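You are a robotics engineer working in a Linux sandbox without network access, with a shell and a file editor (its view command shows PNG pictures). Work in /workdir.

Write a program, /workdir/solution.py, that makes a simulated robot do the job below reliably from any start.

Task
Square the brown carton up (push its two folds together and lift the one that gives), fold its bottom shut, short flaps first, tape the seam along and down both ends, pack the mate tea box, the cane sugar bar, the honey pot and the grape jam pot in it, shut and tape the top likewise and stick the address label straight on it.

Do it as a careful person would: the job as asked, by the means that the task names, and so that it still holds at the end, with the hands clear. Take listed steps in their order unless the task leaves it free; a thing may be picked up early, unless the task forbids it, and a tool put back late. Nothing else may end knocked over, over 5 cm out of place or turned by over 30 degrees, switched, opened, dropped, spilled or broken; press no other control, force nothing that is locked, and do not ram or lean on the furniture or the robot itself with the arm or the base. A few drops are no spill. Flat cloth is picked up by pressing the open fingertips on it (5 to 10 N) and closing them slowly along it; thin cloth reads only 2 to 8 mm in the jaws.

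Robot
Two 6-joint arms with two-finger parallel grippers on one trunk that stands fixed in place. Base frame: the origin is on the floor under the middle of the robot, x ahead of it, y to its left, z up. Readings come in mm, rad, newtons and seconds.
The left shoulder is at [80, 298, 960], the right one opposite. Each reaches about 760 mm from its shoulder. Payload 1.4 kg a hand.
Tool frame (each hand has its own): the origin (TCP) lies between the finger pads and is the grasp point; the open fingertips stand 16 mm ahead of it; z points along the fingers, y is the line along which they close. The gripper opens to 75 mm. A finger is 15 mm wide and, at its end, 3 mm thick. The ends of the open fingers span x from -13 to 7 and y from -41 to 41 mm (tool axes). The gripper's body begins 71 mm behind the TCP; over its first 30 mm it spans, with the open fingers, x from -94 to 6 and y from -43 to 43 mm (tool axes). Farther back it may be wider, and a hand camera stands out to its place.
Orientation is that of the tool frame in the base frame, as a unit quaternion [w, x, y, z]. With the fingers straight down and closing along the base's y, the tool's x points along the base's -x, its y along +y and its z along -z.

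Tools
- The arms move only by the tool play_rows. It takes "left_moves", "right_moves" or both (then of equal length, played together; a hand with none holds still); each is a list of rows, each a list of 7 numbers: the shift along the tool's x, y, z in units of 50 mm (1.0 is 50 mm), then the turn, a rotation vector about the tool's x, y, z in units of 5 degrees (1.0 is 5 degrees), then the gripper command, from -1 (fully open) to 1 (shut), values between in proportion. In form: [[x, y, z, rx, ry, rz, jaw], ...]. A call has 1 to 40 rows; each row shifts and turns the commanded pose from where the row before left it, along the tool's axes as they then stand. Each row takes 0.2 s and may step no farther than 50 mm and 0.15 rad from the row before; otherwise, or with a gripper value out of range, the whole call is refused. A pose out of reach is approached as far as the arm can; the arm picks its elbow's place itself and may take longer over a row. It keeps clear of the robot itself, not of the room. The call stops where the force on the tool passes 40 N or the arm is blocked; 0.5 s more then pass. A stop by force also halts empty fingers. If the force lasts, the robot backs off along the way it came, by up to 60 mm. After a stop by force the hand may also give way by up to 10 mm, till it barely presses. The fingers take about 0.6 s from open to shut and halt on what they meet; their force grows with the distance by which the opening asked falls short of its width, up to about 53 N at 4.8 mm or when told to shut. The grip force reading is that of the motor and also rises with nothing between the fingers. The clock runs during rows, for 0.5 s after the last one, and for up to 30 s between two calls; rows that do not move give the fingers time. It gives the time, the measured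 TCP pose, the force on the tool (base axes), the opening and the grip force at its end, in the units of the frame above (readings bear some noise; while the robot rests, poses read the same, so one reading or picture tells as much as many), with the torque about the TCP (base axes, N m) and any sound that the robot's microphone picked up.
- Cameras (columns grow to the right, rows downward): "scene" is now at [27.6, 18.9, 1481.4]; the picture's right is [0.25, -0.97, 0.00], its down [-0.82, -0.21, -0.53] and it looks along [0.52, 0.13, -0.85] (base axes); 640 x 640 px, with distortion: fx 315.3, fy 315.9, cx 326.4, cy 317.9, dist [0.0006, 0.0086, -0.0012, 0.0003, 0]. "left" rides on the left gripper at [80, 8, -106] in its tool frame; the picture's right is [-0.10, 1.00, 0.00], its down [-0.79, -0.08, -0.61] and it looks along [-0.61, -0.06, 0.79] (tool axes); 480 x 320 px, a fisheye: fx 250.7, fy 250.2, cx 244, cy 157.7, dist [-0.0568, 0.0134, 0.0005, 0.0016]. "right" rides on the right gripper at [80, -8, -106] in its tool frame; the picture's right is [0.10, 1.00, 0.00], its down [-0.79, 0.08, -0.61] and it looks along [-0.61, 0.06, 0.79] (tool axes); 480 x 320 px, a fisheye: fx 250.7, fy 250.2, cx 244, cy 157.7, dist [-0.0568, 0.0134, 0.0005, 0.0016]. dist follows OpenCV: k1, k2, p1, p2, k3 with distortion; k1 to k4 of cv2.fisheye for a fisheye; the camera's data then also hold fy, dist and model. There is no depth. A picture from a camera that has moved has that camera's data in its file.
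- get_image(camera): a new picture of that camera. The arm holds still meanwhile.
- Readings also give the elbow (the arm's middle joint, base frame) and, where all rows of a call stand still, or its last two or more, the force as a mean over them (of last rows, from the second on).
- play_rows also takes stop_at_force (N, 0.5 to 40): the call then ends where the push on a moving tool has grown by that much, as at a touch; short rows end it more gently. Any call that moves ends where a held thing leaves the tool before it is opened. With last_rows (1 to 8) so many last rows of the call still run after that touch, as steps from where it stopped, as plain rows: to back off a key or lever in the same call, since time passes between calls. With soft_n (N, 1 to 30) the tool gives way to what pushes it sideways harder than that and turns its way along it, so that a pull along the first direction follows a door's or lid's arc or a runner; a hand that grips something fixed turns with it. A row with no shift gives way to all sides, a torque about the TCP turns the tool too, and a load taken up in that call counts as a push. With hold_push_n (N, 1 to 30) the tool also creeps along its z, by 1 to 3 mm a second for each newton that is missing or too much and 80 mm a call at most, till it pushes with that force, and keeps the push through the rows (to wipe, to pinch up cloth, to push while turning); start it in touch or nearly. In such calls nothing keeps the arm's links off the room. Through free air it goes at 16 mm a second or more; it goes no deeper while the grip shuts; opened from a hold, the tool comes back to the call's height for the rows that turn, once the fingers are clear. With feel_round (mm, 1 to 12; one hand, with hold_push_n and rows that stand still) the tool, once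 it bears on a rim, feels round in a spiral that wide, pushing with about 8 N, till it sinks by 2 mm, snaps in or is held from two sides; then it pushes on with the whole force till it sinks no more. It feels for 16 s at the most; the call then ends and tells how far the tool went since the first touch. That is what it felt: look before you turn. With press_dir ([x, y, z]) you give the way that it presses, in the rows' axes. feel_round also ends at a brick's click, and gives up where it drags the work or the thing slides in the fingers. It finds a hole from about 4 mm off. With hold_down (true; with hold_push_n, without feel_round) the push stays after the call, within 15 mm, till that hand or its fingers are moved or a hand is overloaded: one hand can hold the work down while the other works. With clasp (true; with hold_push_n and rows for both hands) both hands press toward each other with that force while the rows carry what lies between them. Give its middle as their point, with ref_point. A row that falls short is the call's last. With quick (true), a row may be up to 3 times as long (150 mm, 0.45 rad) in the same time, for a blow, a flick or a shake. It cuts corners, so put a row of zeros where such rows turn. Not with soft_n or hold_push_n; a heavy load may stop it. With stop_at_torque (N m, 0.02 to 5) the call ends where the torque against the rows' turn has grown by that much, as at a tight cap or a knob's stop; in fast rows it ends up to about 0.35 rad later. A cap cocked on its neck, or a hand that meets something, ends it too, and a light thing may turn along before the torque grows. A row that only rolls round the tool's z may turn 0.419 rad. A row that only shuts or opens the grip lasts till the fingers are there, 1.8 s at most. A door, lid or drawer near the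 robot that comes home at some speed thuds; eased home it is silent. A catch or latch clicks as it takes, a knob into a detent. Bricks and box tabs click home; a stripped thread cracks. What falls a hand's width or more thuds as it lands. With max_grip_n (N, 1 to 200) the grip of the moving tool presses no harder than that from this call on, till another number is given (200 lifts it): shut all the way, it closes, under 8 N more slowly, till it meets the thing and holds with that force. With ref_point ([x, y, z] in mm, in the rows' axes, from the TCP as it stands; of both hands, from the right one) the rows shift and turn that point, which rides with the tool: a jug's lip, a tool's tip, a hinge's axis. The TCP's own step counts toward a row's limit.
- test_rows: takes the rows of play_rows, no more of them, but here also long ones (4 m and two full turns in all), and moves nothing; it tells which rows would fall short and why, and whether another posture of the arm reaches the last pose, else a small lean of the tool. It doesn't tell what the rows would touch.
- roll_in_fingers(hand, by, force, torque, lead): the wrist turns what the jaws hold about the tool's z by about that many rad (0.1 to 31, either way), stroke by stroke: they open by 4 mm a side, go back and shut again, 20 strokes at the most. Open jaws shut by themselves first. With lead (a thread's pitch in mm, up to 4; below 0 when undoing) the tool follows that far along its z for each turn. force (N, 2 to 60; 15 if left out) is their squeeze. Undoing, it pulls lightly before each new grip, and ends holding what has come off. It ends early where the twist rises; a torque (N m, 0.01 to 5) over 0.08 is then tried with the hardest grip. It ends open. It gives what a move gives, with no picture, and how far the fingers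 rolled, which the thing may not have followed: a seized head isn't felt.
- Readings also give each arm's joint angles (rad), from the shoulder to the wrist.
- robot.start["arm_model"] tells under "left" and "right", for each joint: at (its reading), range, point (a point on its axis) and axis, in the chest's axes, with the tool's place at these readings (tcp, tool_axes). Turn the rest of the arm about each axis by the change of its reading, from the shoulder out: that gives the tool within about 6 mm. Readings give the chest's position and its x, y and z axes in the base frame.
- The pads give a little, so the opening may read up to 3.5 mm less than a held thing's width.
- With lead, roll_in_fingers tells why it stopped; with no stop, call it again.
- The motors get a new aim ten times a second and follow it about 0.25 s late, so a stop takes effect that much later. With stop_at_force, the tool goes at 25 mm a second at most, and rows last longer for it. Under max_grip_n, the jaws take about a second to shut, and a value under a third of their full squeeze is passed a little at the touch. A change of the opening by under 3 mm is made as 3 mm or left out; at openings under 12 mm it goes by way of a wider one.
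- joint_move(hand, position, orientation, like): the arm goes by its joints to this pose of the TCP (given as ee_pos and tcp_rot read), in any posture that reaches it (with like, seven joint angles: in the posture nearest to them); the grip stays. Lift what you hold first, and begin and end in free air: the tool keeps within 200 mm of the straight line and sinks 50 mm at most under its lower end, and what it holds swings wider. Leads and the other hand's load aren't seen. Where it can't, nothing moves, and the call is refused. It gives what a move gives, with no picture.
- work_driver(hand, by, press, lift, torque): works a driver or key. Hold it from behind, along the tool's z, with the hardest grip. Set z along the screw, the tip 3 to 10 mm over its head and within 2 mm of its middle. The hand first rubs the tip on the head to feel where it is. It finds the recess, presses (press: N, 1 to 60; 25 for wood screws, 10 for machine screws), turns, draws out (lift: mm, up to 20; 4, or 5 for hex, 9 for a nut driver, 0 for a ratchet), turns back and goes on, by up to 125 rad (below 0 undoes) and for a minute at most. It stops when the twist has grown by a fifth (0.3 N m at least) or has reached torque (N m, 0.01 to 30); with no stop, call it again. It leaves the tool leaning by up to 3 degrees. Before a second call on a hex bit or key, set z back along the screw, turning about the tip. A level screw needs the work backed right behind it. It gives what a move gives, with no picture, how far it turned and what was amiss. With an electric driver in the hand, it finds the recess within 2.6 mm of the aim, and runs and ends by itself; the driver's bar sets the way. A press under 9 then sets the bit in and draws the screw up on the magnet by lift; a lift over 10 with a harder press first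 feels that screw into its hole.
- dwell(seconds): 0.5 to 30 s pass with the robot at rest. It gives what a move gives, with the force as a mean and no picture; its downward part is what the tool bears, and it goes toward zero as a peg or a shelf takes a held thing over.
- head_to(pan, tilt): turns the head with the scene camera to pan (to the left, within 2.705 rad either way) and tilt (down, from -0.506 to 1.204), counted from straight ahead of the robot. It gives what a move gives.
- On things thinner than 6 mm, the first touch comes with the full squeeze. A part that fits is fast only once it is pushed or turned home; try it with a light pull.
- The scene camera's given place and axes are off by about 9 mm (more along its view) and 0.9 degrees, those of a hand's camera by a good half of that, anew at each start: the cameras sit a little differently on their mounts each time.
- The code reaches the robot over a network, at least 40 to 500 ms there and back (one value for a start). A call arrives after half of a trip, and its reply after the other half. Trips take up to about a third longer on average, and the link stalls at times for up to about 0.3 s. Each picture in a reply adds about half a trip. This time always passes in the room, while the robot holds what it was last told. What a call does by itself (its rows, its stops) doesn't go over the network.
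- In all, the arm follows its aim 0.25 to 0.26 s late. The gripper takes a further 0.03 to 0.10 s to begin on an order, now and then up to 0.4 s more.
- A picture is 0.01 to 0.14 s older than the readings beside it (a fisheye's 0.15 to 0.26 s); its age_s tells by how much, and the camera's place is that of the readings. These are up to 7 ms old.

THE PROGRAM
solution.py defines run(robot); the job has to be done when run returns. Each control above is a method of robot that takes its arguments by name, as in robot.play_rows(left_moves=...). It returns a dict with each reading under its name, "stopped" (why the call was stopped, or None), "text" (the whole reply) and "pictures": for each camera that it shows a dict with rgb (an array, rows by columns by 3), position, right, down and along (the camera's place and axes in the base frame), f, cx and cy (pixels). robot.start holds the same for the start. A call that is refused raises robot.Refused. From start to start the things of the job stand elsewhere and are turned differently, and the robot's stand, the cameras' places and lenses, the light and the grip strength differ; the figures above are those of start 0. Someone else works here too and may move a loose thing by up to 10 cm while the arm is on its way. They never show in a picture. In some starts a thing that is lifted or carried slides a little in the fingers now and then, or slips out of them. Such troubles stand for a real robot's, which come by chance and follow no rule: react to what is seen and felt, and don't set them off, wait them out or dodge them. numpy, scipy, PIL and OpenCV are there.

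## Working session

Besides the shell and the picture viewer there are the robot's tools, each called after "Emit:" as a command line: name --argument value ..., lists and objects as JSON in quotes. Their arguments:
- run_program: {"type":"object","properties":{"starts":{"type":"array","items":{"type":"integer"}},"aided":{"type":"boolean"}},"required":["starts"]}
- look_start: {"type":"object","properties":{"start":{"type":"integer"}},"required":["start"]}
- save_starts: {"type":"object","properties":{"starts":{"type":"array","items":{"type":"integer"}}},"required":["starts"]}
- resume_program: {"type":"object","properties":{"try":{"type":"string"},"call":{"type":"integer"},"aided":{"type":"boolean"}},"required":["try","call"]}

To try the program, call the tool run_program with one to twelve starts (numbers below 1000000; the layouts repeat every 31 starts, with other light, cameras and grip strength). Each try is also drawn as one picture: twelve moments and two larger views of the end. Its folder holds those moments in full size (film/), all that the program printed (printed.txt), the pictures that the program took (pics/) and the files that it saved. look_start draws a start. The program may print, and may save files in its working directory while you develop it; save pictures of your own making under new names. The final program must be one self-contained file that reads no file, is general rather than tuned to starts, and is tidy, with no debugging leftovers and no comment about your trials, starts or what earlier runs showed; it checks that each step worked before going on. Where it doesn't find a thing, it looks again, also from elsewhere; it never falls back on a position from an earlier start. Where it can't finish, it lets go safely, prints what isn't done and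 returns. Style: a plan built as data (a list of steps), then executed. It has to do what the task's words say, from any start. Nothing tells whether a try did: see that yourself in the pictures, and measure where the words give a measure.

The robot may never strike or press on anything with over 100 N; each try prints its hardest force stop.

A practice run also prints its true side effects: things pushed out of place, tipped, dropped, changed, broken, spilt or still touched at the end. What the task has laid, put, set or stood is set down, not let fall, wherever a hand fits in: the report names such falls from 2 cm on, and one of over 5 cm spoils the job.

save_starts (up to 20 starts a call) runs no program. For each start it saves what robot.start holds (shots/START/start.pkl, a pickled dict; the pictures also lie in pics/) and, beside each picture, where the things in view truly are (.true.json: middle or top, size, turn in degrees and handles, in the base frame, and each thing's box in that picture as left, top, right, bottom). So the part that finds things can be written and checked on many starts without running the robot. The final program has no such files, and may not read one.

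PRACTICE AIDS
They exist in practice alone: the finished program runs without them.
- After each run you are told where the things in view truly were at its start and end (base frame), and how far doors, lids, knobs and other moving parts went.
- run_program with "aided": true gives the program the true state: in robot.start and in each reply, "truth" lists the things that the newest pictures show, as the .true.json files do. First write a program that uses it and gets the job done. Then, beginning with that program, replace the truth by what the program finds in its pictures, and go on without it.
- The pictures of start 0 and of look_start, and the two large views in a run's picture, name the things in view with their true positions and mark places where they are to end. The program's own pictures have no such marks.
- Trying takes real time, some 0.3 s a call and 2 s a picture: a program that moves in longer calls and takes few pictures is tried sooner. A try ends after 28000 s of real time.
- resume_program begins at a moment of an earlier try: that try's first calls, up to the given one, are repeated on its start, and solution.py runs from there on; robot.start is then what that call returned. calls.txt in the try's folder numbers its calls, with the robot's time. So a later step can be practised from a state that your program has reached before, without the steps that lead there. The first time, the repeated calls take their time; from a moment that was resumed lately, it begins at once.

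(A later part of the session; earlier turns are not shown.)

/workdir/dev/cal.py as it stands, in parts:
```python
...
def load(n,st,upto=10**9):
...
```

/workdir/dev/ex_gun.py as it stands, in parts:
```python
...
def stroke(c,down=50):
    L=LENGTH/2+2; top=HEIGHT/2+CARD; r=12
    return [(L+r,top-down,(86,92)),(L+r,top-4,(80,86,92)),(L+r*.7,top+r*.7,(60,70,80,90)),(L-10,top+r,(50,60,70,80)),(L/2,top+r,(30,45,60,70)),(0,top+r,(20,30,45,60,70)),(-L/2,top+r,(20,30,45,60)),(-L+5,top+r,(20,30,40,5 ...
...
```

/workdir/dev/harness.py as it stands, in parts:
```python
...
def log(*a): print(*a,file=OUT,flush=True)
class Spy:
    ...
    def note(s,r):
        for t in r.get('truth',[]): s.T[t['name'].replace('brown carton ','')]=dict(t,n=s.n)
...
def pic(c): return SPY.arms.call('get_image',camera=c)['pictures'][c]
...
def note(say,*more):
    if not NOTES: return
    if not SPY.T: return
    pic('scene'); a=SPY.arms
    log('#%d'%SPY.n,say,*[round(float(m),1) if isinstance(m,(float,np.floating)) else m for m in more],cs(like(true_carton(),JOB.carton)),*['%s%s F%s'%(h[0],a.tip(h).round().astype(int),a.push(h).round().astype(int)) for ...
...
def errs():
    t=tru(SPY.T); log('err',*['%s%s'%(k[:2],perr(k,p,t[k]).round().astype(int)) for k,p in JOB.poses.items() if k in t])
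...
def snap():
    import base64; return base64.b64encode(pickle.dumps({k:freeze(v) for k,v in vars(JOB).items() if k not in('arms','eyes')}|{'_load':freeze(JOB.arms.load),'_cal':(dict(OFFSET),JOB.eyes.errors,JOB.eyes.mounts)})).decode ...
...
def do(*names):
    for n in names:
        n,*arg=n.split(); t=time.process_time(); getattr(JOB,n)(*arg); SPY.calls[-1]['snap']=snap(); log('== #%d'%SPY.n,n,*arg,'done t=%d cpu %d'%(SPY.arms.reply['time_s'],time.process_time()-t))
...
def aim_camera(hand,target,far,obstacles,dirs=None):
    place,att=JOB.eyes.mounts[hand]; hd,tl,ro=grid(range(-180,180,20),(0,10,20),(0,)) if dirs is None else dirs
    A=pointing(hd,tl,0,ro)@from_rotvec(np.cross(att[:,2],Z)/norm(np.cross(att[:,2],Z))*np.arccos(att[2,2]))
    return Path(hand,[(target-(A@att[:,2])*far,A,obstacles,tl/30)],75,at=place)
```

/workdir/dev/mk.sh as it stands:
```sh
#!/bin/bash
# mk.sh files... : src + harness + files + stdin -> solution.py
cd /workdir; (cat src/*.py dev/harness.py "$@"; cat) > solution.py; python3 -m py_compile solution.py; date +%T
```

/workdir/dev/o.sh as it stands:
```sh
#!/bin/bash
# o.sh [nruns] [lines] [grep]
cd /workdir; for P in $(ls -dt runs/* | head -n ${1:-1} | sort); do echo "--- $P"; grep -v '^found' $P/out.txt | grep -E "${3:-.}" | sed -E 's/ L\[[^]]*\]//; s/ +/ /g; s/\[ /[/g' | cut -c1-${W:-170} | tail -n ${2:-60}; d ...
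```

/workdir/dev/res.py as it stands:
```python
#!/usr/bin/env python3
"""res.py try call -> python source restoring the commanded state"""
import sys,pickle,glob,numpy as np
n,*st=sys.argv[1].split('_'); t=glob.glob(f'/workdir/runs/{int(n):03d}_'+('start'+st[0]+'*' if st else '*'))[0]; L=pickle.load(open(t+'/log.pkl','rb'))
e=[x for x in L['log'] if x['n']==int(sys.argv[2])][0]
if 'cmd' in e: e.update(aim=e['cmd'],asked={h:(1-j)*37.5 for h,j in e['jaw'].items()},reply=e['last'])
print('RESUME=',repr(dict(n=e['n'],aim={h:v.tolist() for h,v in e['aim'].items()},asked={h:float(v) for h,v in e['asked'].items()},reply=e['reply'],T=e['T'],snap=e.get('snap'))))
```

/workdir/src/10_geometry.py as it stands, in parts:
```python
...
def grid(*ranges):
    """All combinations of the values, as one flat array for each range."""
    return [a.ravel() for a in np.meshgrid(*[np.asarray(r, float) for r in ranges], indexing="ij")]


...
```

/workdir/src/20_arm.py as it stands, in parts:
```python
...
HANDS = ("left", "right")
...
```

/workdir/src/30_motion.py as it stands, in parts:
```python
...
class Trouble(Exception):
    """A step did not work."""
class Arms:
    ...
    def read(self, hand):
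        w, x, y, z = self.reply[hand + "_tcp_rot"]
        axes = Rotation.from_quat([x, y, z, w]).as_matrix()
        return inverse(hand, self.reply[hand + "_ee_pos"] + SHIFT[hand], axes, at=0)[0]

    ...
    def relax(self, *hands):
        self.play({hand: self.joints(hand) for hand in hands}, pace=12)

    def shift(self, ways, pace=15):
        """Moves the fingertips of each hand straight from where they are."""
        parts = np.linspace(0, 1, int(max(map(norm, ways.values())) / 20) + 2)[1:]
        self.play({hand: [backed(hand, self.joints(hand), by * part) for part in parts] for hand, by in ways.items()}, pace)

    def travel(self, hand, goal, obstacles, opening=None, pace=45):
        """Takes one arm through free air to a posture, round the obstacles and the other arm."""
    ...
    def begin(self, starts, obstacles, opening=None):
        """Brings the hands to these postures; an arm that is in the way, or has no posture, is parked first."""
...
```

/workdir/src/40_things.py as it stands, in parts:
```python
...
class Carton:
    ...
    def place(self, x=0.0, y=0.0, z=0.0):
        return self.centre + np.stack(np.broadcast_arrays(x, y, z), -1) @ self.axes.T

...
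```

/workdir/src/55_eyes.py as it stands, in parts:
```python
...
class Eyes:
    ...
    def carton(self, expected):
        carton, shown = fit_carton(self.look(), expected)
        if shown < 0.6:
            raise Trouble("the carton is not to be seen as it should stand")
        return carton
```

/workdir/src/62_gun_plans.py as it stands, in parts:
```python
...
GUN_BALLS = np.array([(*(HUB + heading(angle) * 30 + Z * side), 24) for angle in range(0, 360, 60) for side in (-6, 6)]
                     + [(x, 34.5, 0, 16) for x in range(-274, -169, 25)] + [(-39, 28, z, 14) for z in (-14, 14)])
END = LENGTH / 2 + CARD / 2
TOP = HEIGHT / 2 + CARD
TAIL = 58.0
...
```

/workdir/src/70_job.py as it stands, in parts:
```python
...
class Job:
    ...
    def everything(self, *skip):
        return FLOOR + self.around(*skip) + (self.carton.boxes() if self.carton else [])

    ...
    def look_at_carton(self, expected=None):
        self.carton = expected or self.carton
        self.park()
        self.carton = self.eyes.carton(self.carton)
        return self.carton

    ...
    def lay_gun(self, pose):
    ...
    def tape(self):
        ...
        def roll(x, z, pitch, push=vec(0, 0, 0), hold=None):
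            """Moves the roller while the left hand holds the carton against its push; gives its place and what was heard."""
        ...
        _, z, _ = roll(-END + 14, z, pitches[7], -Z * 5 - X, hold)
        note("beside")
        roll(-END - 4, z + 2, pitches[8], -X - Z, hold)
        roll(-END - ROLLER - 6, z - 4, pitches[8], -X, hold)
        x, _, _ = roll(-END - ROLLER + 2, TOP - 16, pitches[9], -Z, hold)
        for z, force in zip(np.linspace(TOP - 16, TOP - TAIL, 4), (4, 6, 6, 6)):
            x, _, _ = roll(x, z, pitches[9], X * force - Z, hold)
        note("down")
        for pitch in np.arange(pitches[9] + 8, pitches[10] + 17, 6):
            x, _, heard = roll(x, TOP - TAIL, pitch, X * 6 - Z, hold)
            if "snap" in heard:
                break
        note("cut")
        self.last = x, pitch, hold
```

```bash
cd /workdir; sed -i 's/\[(-39, 28, z, 14) for z in (-14, 14)\]/[(-45, 28, z, 10) for z in (-14, 14)]/' src/62_gun_plans.py; head -c 300 dev/_r.py; echo; dev/mk.sh dev/_r.py <<'EOF'
def main(a):
    a.load['right']=TAPING_GRIP
    do('tape')
EOF
cat src/55_eyes.py; cat dev/lib.py dev/film.py
```

```text
RESUME= {'n': 195, 'aim': {'left': [0.6030052982294193, -0.13935443441896733, 1.6908157447797532, 1.3583927807522387, 0.0012399052444994664, -0.04169921439366257], 'right': [-0.587098179119844, 1.0167177357722326, 0.8432673744116033, 1.1661516604402529, 0.24409869652978738, 1.7865880542918091]}, 'as
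10:39:17
# ---------------------------------------------------------------- looking

HEAD = {"pan": 0.0, "tilt": 1.05}
SURVEY_POSTURES = {
    "left": ((17, 24, 118, 16, -58, -52), (-21, 47, 64, 65, -61, -36), (-46, 45, 58, 68, 25, -91),
             (-15, 38, 67, 73, 1, 6), (-57, 51, 64, 68, 34, 101), (0, -29, 156, 15, -17, 106)),
    "right": ((-22, 24, 109, 51, 55, 92), (31, -16, 149, -14, 28, 105), (53, 19, 98, 62, -31, 51),
              (18, 29, 86, 48, -4, -35), (34, 41, 70, 78, -12, -100), (75, 32, 104, 30, -64, -98))}
CAMERA_SPREAD = {"scene": vec(7, 6, 9, 0.55, 0.55, 0.55), **dict.fromkeys(HANDS, vec(4.5, 3.5, 6, 0.3, 0.3, 0.3))}
JOINT_SPREAD, VIEW_SPREAD = vec(0.45, 0.35, 0.5, 2.7, 1.8, 2.5), vec(1.2, 1.2, 1.2, 0.2, 0.2, 0.2)
LANDMARKS = ("flat", "honey", "jam", "label", "tea", "sugar")


class Eyes:
    """Takes pictures and knows how far off the cameras sit on their mounts."""

    def __init__(self, arms):
        self.arms, self.errors, self.mounts = arms, {camera: np.zeros(6) for camera in CAMERA_SPREAD}, {}
        for hand in HANDS:
            view, (point, axes) = View(arms.reply["pictures"][hand]), forward(hand, arms.read(hand))
            self.mounts[hand] = axes.T @ (view.position - point), axes.T @ view.axes

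    def corrected(self, view):
        if view.camera == "scene":
            return view.moved(self.errors["scene"])
        point, axes = forward(view.camera, view.joints + misreading(view.camera, view.joints))
        other, (place, attitude), error = copy.copy(view), self.mounts[view.camera], self.errors[view.camera]
        other.position, other.axes = point + axes @ (place + error[:3]), axes @ from_rotvec(error[3:] * DEG) @ attitude
        return other

    def raw(self, camera):
        view = View(self.arms.call("get_image", camera=camera)["pictures"][camera])
        view.camera = camera
        if camera in HANDS:
            axes = view.axes @ self.mounts[camera][1].T
            view.joints = inverse(camera, view.position + SHIFT[camera] - axes @ self.mounts[camera][0], axes, at=0)[0]
        view.tones = tones_of(self.corrected(view), [self.arms.balls(hand) for hand in HANDS])
        view.shades = np.where(np.isnan(view.tones), np.nan, view.rgb / 100).astype(np.float32)
        return view

    def look(self, camera="scene"):
        return self.corrected(self.raw(camera))

    def calibrate(self, views, poses):
        """Finds the joints' offsets and the cameras' errors with which all views agree on where the things are."""
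        def model(numbers):
            sixes, places = numbers[:-3 * len(poses)].reshape(-1, 6), numbers[-3 * len(poses):].reshape(-1, 3)
            self.errors = dict(zip(CAMERA_SPREAD, sixes))
            for hand, offset in zip(HANDS, sixes[3:]):
                set_offset(hand, offset * DEG)
            seen = [self.corrected(view).moved(change) for view, change in zip(views, [np.zeros(6), *sixes[5:]])]
            return [(seen[k], image, placed(edges, places[n])) for k, n, image, edges in sights]

        spread = np.concatenate([*CAMERA_SPREAD.values(), *[JOINT_SPREAD] * 2, *[VIEW_SPREAD] * (len(views) - 1)])
        numbers = start = np.r_[spread * 0, np.ravel(list(poses.values()))]
        for rough, reaches in ((True, (32, 22, 14, 9, 6, 4)), (False, (3, 2))):
            sights = [(k, n, LOOKS[name].image(view) if rough else view.shades, LOOKS[name].outline(view, pose))
                      for k, view in enumerate(views) for n, (name, pose) in enumerate(poses.items())
                      if name == "flat" or not np.isnan(sample(view.tones, view.project(vec(*pose[:2], TABLE)))).any()]
            numbers, trust = refine(model, start, np.r_[spread, (40, 40, 5) * len(poses)], reaches, first=numbers)
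        model(numbers)
        self.debug = numbers, trust, model
        return trust.mean()

    def carton(self, expected):
        carton, shown = fit_carton(self.look(), expected)
        if shown < 0.6:
            raise Trouble("the carton is not to be seen as it should stand")
        return carton


import glob,pickle,numpy as np
np.set_printoptions(precision=1,suppress=True,linewidth=170)
exec(''.join(open(f).read() for f in sorted(glob.glob('/workdir/src/*.py'))))
def LOG(n): return pickle.load(open(glob.glob('/workdir/runs/%03d_*'%n)[0]+'/log.pkl','rb'))
def Q(r,h): return np.delete(r[h+'_joint angles'],2)
import json,time
def truth(i):
    T={}
    for c in ['scene','left','right']:
        for t in json.load(open(f'/workdir/shots/{i}/pics/000_{c}.true.json'))['things']: T.setdefault(t['name'],t)
    return T
TN={'tea':'mate tea box','sugar':'cane sugar bar','honey':'honey pot','jam':'grape jam pot','label':'address label','gun':'red tape gun'}
def layout(i):
    """flat carton, poses"""
    T=truth(i); P={k:vec(*(T[n]['centre']+rot_z(T[n]['yaw'])@vec(32,9.5,0)*(k=='gun'))[:2],T[n]['yaw']+90*(k=='label')) for k,n in TN.items() if n in T}
    P.update({k:vec(*v) for k,v in json.load(open('/workdir/dev/extra.json')).get(str(i),{}).items() if k not in P})
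    t=T['brown carton inside']; R=rot_z(t['yaw']); return lying(np.array(t['top'])+R@vec(0,44.5,0),t['yaw'],2),P
def around(P,*skip): return [s for k,p in P.items() if k not in skip for s in solids(k,p)]
def POSE(r,h):
    w,x,y,z=r[h+'_tcp_rot']; return np.array(r[h+'_ee_pos'],float),Rotation.from_quat([x,y,z,w]).as_matrix()
def Q(r,h): return inverse(h,*POSE(r,h),at=0)[0]
def RUN(n,s=None): return pickle.load(open(glob.glob('/workdir/runs/%03d_start%s'%(n,'*' if s is None else s))[0]+'/log.pkl','rb'))['log']
def dump(n,s,first,last,hands=HANDS):
    for e in RUN(n,s):
        if first<=e['n']<=last and e['name']!='get_image':
            r=e['reply']; o='#%d t%.0f'%(e['n'],r['time_s'])
            for h in hands:
                p,R=POSE(r,h); ap,aR=e['aim'][h]
                o+=' | %s tip%s aim%s F%s z%s w%.0f'%(h[0],(p+R@TIP).round().astype(int),(ap+aR@TIP-p-R@TIP).round().astype(int),np.round(r[h+'_ft_force']).astype(int),(R[:,2]*10).round().astype(int),r[h+'_gripper_width'])
            print(o,r.get('heard',''))
import base64
def thaw(v):
    if isinstance(v,list): return [thaw(x) for x in v]
        d={k:thaw(x) for k,x in v.items() if k!='__c'}
        if '__c' not in v: return d
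        o=object.__new__(globals()[v['__c']]); o.__dict__.update(d); return o
    return v
def SNAP(e):
    d=thaw(pickle.loads(base64.b64decode(e['snap']))); off=d['_cal'][0]
    for h in HANDS: set_offset(h,off[h])
    return d
def dump(n,s,first,last,hands=HANDS):
    for e in RUN(n,s):
        if first<=e['n']<=last and e['name']!='get_image':
            d=SNAP(e); a=object.__new__(Arms); a.reply=e['reply']; a.aim=e['aim']; a.load=d['_load']; r=a.reply; o='#%d t%.0f'%(e['n'],r['time_s'])
            for h in hands:
                o+=' | %s%s lag%s F%s M%s w%.0f'%(h[0],a.tip(h).round().astype(int),(place_of(h,a.aimed(h))-a.tip(h)).round().astype(int),a.push(h).round().astype(int),np.round(r[h+'_ft_force']).astype(int),r[h+'_gripper_width'])
            print(o.replace('  ',' ').replace('  ',' ').replace('[ ','['),r.get('heard',''),(r.get('stopped') or '')[:40])
def arms_of(e):
    d=SNAP(e); a=object.__new__(Arms); a.reply=e['reply']; a.aim=e['aim']; a.load=d['_load']; ey=object.__new__(Eyes); ey.arms=a; _,ey.errors,ey.mounts=d['_cal']; return a,ey,d
def view_of(e,cam=None):
    a,ey,d=arms_of(e); cam=cam or list(e['pictures'])[0]; a.call=lambda *x,**k:{'pictures':e['pictures']}; return ey.look(cam),a,d
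import sys,glob,cv2,numpy as np
run=sorted(glob.glob('/workdir/runs/%s*'%sys.argv[1]))[-1]; fs=sorted(glob.glob(run+'/film/*.png')); print([f.split('/')[-1][:-4] for f in fs])
ims=[cv2.imread(fs[int(k)]) for k in sys.argv[2:]]
ims=[cv2.resize(i[70:290,200:440],None,fx=2,fy=2,interpolation=cv2.INTER_CUBIC) for i in ims]
cv2.imwrite('/workdir/v/a.png',np.hstack(ims))
```

Emit:
resume_program --try "071_start9" --call 195 --aided true

```text
start 9: the program ran to its end; ended at 584 s after 45 calls; force stops 0; side effects: farm carton back bottom is still touched; farm gun is still touched; picture: runs/075_start9/film.png
truly, at the start (base frame, mm): brown carton middle [511.0, 56.0, 742.0], turned -91.0 degrees; mate tea box middle [577.0, 256.0, 761.0], turned 130.0 degrees; brown carton inside top [467.0, 57.0, 818.0], turned -91.0 degrees; cane sugar bar middle [481.0, 406.0, 758.0], turned -27.0 degrees; honey pot middle [482.0, -279.0, 763.0], turned -140.0 degrees; grape jam pot middle [574.0, -274.0, 763.0], turned -95.0 degrees; address label middle [693.0, 267.0, 815.0], turned -103.0 degrees; brown carton back bottom flap middle [420.0, -92.0, 751.0], turned to 0.0 degrees (shut 90.0, open 0.0); brown carton front bottom flap middle [423.0, 58.0, 742.0], turned to 0.0 degrees (shut 90.0, open 0.0); brown carton left bottom flap middle [427.0, 93.0, 748.0], turned to 0.0 degrees (shut 90.0, open 0.0); brown carton back wall middle [509.0, -93.0, 751.0], turned to 178.0 degrees (shut 90.0, open 0.0); brown carton left wall middle [512.0, 92.0, 748.0], turned to 2.0 degrees (shut 90.0, open 0.0); brown carton back top flap middle [597.0, -95.0, 751.0], turned to 0.0 degrees (shut 90.0, open 0.0)
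truly, at the end (base frame, mm): brown carton middle [434.0, -94.0, 866.0], turned -24.0 degrees; mate tea box middle [556.0, 285.0, 761.0], turned 106.0 degrees; brown carton inside top [466.0, -24.0, 911.0], turned -24.0 degrees; cane sugar bar middle [481.0, 406.0, 758.0], turned -27.0 degrees; honey pot middle [482.0, -279.0, 763.0], turned -140.0 degrees; grape jam pot middle [574.0, -274.0, 763.0], turned -95.0 degrees; address label middle [693.0, 267.0, 815.0], turned -103.0 degrees; brown carton back bottom flap middle [482.0, 11.0, 917.0], turned to 90.3 degrees (shut 90.0, open 0.0); red tape gun middle [307.0, 65.0, 992.0], turned -26.0 degrees; brown carton back wall middle [498.0, 46.0, 866.0], turned to 90.1 degrees (shut 90.0, open 0.0); brown carton left bottom flap middle [399.0, 6.0, 913.0], turned to 90.0 degrees (shut 90.0, open 0.0); brown carton front bottom flap middle [450.0, -59.0, 917.0], turned to 90.2 degrees (shut 90.0, open 0.0); brown carton left wall middle [364.0, 22.0, 866.0], turned to 89.9 degrees (shut 90.0, open 0.0); brown carton back top flap middle [498.0, 46.0, 778.0], turned to -0.9 degrees (shut 90.0, open 0.0); brown carton left top flap middle [365.0, 22.0, 781.0], turned to 0.3 degrees (shut 90.0, open 0.0); brown carton front top flap middle [435.0, -93.0, 778.0], turned to 2.7 degrees (shut 90.0, open 0.0)
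truly, parts that move: brown carton back bottom flap turns from 90 (shut) to 0 (open) degrees: 0 at the start, 0 to 90.3 on the way, 90.3 at the end; brown carton front bottom flap turns from 90 (shut) to 0 (open) degrees: 0 at the start, 0 to 90.3 on the way, 90.2 at the end; brown carton left bottom flap turns from 90 (shut) to 0 (open) degrees: 0 at the start, 0 to 90 on the way, 90 at the end; brown carton back wall turns from 90 (shut) to 0 (open) degrees: 178 at the start, 89.9 to 178 on the way, 90.1 at the end; brown carton left wall turns from 90 (shut) to 0 (open) degrees: 2 at the start, 2 to 90.1 on the way, 89.9 at the end; brown carton back top flap turns from 90 (shut) to 0 (open) degrees: 0 at the start, -0.9 to 0.9 on the way, -0.9 at the end; brown carton front top flap turns from 90 (shut) to 0 (open) degrees: 1 at the start, 1 to 2.7 on the way, 2.7 at the end; brown carton right bottom flap turns from 90 (shut) to 0 (open) degrees: 87 at the start, 87 to 90 on the way, 90 at the end
```

```bash
cd /workdir; dev/o.sh 1 70
```

```text
--- runs/075_start9
#201 held C[467 -23 866] yaw -25 up [0 0 57] corner 90 U[90 90 89 90] l[400 25 922] F[2 -2 -14] 
#204 roll (122, -4, 86) [126. 2. -3.] [-1. -0. -0.] 
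#205 roll (126, -4, 86) [124. 2. -0.] [-3. -0. -0.] 
#206 roll (124, -4, 86) [121. 3. -1.] [-6. -1. -1.] 
#207 roll (121, 12, 86) [120. 3. 10.] [-6. -2. 1.] rip
#208 roll (120, 28, 86) [120. 2. 27.] [-6. -1. 1.] rip
#209 roll (120, 44, 86) [120. 2. 43.] [-6. -1. 1.] rip
#210 up C[466 -23 866] yaw -24 up [0 0 57] corner 90 U[90 90 89 90] l[402 24 922] F[7 -4 -14] r[602 -63 1094] F[-11 0 -3] rip
#211 roll (120, 58, 86) [116. 0. 60.] [-2. 1. -1.] 
#212 roll (115, 70, 83) [103. 2. 67.] [0. -1. -1.] 
#213 roll (99, 64, 80) [86. 3. 66.] [0. -0. -2.] 
#214 roll (97, 62, 80) [89. 5. 65.] [0. -1. -3.] rip
#215 roll (95, 65, 80) [86. 3. 63.] [-1. -1. -6.] 
#216 roll (75, 63, 80) [68. 0. 63.] [-1. -0. -7.] rip
#217 roll (52, 63, 80) [45. 1. 63.] [-1. -0. -7.] rip
#218 roll (30, 63, 80) [23. 1. 64.] [-1. -0. -7.] rip
#222 left off C[467 -24 866] yaw -25 up [0 0 57] corner 90 U[90 90 90 90] r[500 -13 1115] F[-1 0 -7] 
#223 roll (0, 64, 65) [-9. 2. 64.] [-0. 0. -6.] rip, rip
#224 roll (-35, 64, 52) [-41. 3. 64.] [-1. -1. -4.] rip, rip
#225 roll (-70, 64, 44) [-75. 3. 64.] [-0. -0. -5.] rip
#228 roll (-100, 64, 38) [-106. 1. 64.] [0. 1. -5.] rip
#229 beside C[467 -24 866] yaw -24 up [0 0 57] corner 90 U[90 90 90 90] l[482 28 915] F[-1 -2 -12] r[273 98 1073] F[0 2 -5] rip
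#230 roll (-118, 66, 35) [-129. 1. 58.] [1. 1. -0.] 
#231 roll (-132, 60, 35) [-140. 5. 62.] [-0. -0. 1.] 
#232 roll (-124, 38, 35) [-129. -3. 36.] [2. 2. -1.] 
#233 roll (-129, 38, 35) [-121. -9. 35.] [2. -1. 0.] 
#234 roll (-121, 24, 35) [-119. -8. 26.] [8. 3. -3.] rip
#235 roll (-119, 10, 35) [-118. -4. 10.] [7. 1. -1.] rip
#236 roll (-118, -4, 35) [-119. -4. -4.] [6. 1. -1.] 
#237 down C[466 -24 866] yaw -24 up [0 0 57] corner 90 U[90 90 90 90] l[479 29 914] F[-7 1 -12] r[251 108 994] F[8 -1 0] 
#238 roll (-119, -4, 43) [-118. -6. -10.] [6. -1. -0.] 
#239 roll (-118, -4, 49) [-117. -6. -10.] [6. 0. -1.] snap
#240 cut C[466 -24 866] yaw -24 up [0 0 57] corner 90 U[90 90 90 90] l[479 29 914] F[-7 1 -12] r[282 92 1015] F[8 -1 -1] snap
== #240 tape done t=583 cpu 6
```

View /workdir/runs/075_start9/film.png

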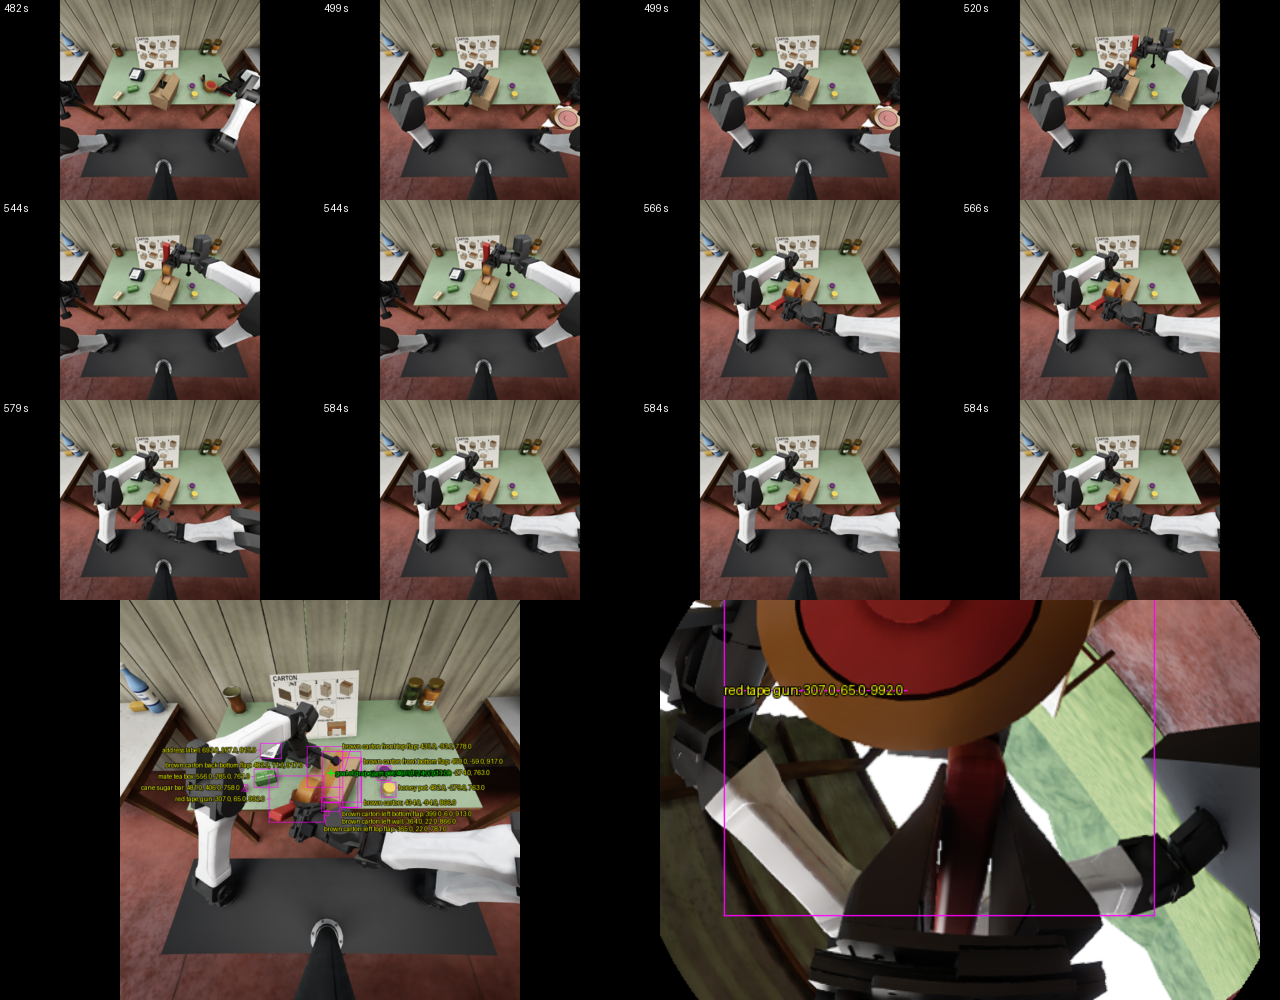

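```bash
cd /workdir; python3 - <<'EOF'
p='src/70_job.py'; s=open(p).read()
i=s.index('        for pitch in np.arange(pitches[9] + 8')
s=s[:i]+'''        for pitch in np.arange(pitches[9] + 8, pitches[10] + 17, 6):
            x, _, heard = roll(x, TOP - TAIL, pitch, X * 6 - Z, hold)
            if "snap" in heard:
                break
        else:
            raise Trouble("the tape was not cut")
        roll(x - 14, TOP - TAIL, pitch, hold=hold)
        arms.relax(*HANDS)
        arms.shift({"left": Z * 50, "right": Z * 15 - along * 25})
        arms.travel("right", stroke.q[-1], self.everything())
'''
open(p,'w').write(s)
EOF
python3 dev/res.py 75_9 240 > dev/_r.py
dev/mk.sh dev/_r.py <<'EOF'
def main(a):
    along=JOB.carton.axes[:,0]
    a.relax(*HANDS)
    a.shift({"left": Z * 50, "right": Z * 5 - along * 30})
    note('off')
    JOB.lay_gun(JOB.gun_ready); SPY.calls[-1]['snap']=snap()
    JOB.look_at_carton()
    c=JOB.carton
    for hand,tg,dirs in (('left',c.place(-112,0,20),grid((-26,),(45,55,65,75),(0,))),('right',c.place(-112,0,20),grid(range(-40,60,10),(35,45,55,65,75),(0,))),('right',c.place(112,0,20),grid(range(90,200,10),(25,35,45,55),(0,))),('left',c.place(0,0,55),None)):
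        p=aim_camera(hand,tg,190,JOB.everything(),dirs); log(hand,p.strain)
        if p.strain<20:
            a.begin({hand:p.q[0]},JOB.everything(),75); pic(hand)
    JOB.look_at_carton(); errs()
EOF
```

```text
10:46:20
```

Emit:
resume_program --try "075_start9" --call 240 --aided true

```text
start 9: the program ran to its end; ended at 647 s after 22 calls; force stops 0; side effects: none; picture: runs/076_start9/film.png
truly, at the start (base frame, mm): brown carton middle [511.0, 56.0, 742.0], turned -91.0 degrees; mate tea box middle [577.0, 256.0, 761.0], turned 130.0 degrees; brown carton inside top [467.0, 57.0, 818.0], turned -91.0 degrees; cane sugar bar middle [481.0, 406.0, 758.0], turned -27.0 degrees; honey pot middle [482.0, -279.0, 763.0], turned -140.0 degrees; grape jam pot middle [574.0, -274.0, 763.0], turned -95.0 degrees; address label middle [693.0, 267.0, 815.0], turned -103.0 degrees; brown carton back bottom flap middle [420.0, -92.0, 751.0], turned to 0.0 degrees (shut 90.0, open 0.0); brown carton front bottom flap middle [423.0, 58.0, 742.0], turned to 0.0 degrees (shut 90.0, open 0.0); brown carton left bottom flap middle [427.0, 93.0, 748.0], turned to 0.0 degrees (shut 90.0, open 0.0); brown carton back wall middle [509.0, -93.0, 751.0], turned to 178.0 degrees (shut 90.0, open 0.0); brown carton left wall middle [512.0, 92.0, 748.0], turned to 2.0 degrees (shut 90.0, open 0.0); brown carton back top flap middle [597.0, -95.0, 751.0], turned to 0.0 degrees (shut 90.0, open 0.0)
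truly, at the end (base frame, mm): brown carton middle [435.0, -94.0, 866.0], turned -24.0 degrees; mate tea box middle [556.0, 285.0, 761.0], turned 106.0 degrees; brown carton inside top [466.0, -24.0, 911.0], turned -24.0 degrees; cane sugar bar middle [481.0, 406.0, 758.0], turned -27.0 degrees; honey pot middle [482.0, -279.0, 763.0], turned -140.0 degrees; grape jam pot middle [574.0, -274.0, 763.0], turned -95.0 degrees; address label middle [693.0, 267.0, 815.0], turned -103.0 degrees; red tape gun middle [551.0, -476.0, 769.0], turned 50.0 degrees; brown carton front bottom flap middle [450.0, -60.0, 917.0], turned to 90.2 degrees (shut 90.0, open 0.0)
truly, parts that move: brown carton back bottom flap turns from 90 (shut) to 0 (open) degrees: 0 at the start, 0 to 90.3 on the way, 90.2 at the end; brown carton front bottom flap turns from 90 (shut) to 0 (open) degrees: 0 at the start, 0 to 90.3 on the way, 90.2 at the end; brown carton left bottom flap turns from 90 (shut) to 0 (open) degrees: 0 at the start, 0 to 90 on the way, 89.9 at the end; brown carton back wall turns from 90 (shut) to 0 (open) degrees: 178 at the start, 89.9 to 178 on the way, 90.1 at the end; brown carton left wall turns from 90 (shut) to 0 (open) degrees: 2 at the start, 2 to 90.1 on the way, 89.9 at the end; brown carton back top flap turns from 90 (shut) to 0 (open) degrees: 0 at the start, -1 to 0.9 on the way, -1 at the end; brown carton front top flap turns from 90 (shut) to 0 (open) degrees: 1 at the start, 1 to 2.7 on the way, 2 at the end; brown carton right bottom flap turns from 90 (shut) to 0 (open) degrees: 87 at the start, 87 to 90 on the way, 89.9 at the end
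```

```bash
cd /workdir; dev/o.sh 1 70; ls runs/076_start9/pics; cat dev/vis.py | head -30; python3 - <<'EOF'
import glob,cv2,numpy as np
fs=sorted(glob.glob('/workdir/runs/076_start9/pics/*.png')); print(fs)
h=[cv2.imread(f) for f in fs if 'scene' not in f]
s=cv2.imread([f for f in fs if 'scene' in f][-1])[170:330,220:460]; s=cv2.resize(s,(480,320),interpolation=cv2.INTER_CUBIC)
h=(h+[s]*4)[:4]
cv2.imwrite('/workdir/v/a.png',np.vstack([np.hstack(h[:2]),np.hstack(h[2:4])]))
EOF
```

```text
--- runs/076_start9
#243 off C[467 -24 866] yaw -24 up [0 0 57] corner 90 U[90 90 90 90] l[483 26 970] F[0 0 0] r[253 107 1026] F[0 0 0] 
#252 LOOK 0.97 C[465 -23 868] yaw -25 up [0 0 57] corner 89 U[78 78 84 81] ERR [-1 1 1] -1 -0 [-12 -12 -6 -9]
left 0.04349355523368898
right 0.035246111611778125
right 73.25352678026958
left 0.23281806749358128
#262 LOOK 0.97 C[465 -23 868] yaw -25 up [0 0 57] corner 90 U[79 78 84 82] ERR [-1 1 1] -1 -0 [-11 -12 -6 -9]
err te[20 -28 27] su[-2 3 0] ho[-4 0 0] ja[-4 1 0] la[-1 3 0] gu[0 8 0]
288_scene.json
288_scene.png
291_scene.json
291_scene.png
300_scene.json
300_scene.png
302_left.json
302_left.png
305_right.json
305_right.png
308_left.json
308_left.png
310_scene.json
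310_scene.png
from lib import *
CORN=np.array([(a,b,c) for a in(-.5,.5) for b in(-.5,.5) for c in(-.5,.5)])
EDG=[(i,j) for i in range(8) for j in range(i) if bin(i^j).count('1')==1]
def wire(im,v,box,col=(255,0,255),s=1):
    c=box.centre+(CORN*2*box.half)@box.axes.T
    for i,j in EDG: cv2.polylines(im,[(((v.project(np.linspace(c[i],c[j],8))+.5)*s-.5)*16).clip(-1e5,1e5).astype(np.int32)],False,col,1,cv2.LINE_AA,4)
def big(v,s=2): return cv2.resize(np.ascontiguousarray(v.rgb),None,fx=s,fy=s,interpolation=cv2.INTER_CUBIC)
def mont(ims,cols,name='a',width=None):
    if width: ims=[cv2.resize(i,None,fx=width/i.shape[1],fy=width/i.shape[1],interpolation=cv2.INTER_AREA if width<i.shape[1] else cv2.INTER_CUBIC) for i in ims]
    ims=[np.dstack([i]*3) if i.ndim==2 else i for i in ims]
    H=max(i.shape[0] for i in ims); W=max(i.shape[1] for i in ims); M=np.zeros((H*((len(ims)+cols-1)//cols),W*cols,3),np.uint8)
    for k,i in enumerate(ims): M[k//cols*H:k//cols*H+i.shape[0],k%cols*W:k%cols*W+i.shape[1]]=i
    cv2.imwrite('/workdir/v/%s.png'%name,M[:,:,::-1]); print(M.shape)
from scipy.optimize import least_squares
def START(i): return pickle.load(open(f'/workdir/shots/{i}/start.pkl','rb'))
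def true_view(i,cam):
    v=View(START(i)['pictures'][cam]); T=json.load(open(f'/workdir/shots/{i}/pics/000_{cam}.true.json'))['things']; H,W=v.rgb.shape[:2]
    obs=[(t['centre']+(CORN*t['size'])@rot_z(t['yaw']).T,np.array(t['box'],float)) for t in T if 'box' in t and len(t.get('size',()))==3]
    def res(x):
        w=v.moved(x); r=[]
        for c,b in obs:
            u=w.project(c); r+=list((np.r_[u.min(0),u.max(0)]-b)*((b>1)&(b<vec(W,H,W,H)-2)))
        return np.r_[r,x/vec(8,8,8,1,1,1)*(.4 if cam=='scene' else .1)]
    f=least_squares(res,np.zeros(6),loss='soft_l1'); w=v.moved(f.x); w.err=f.x; w.rms=np.sqrt((f.fun**2).mean()); w.n=len(obs); return w
def rect(c,yaw,a,b,z): return [vec(*c[:2],z)+rot_z(yaw)@vec(i*a/2,j*b/2,0) for i,j in((1,1),(-1,1),(-1,-1),(1,-1))]
def known_edges(T):
    E={}; t=T['inside'] if 'inside' in T else T['brown carton inside']; yaw=t['yaw']; c=np.array(t['top'])+rot_z(yaw)@vec(75,44.5,0)
    E['card']=rim(rect(c,yaw,370,251,751),10)
    for k,n in(('honey','honey pot'),('jam','grape jam pot')):
        if n in T: E[k]=rim(vec(*T[n]['centre'][:2],785)+heading(np.arange(0,360,18))*25.5)
['/workdir/runs/076_start9/pics/288_scene.png', '/workdir/runs/076_start9/pics/291_scene.png', '/workdir/runs/076_start9/pics/300_scene.png', '/workdir/runs/076_start9/pics/302_left.png', '/workdir/runs/076_start9/pics/305_right.png', '/workdir/runs/076_start9/pics/308_left.png', '/workdir/runs/076_start9/pics/310_scene.png']
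```

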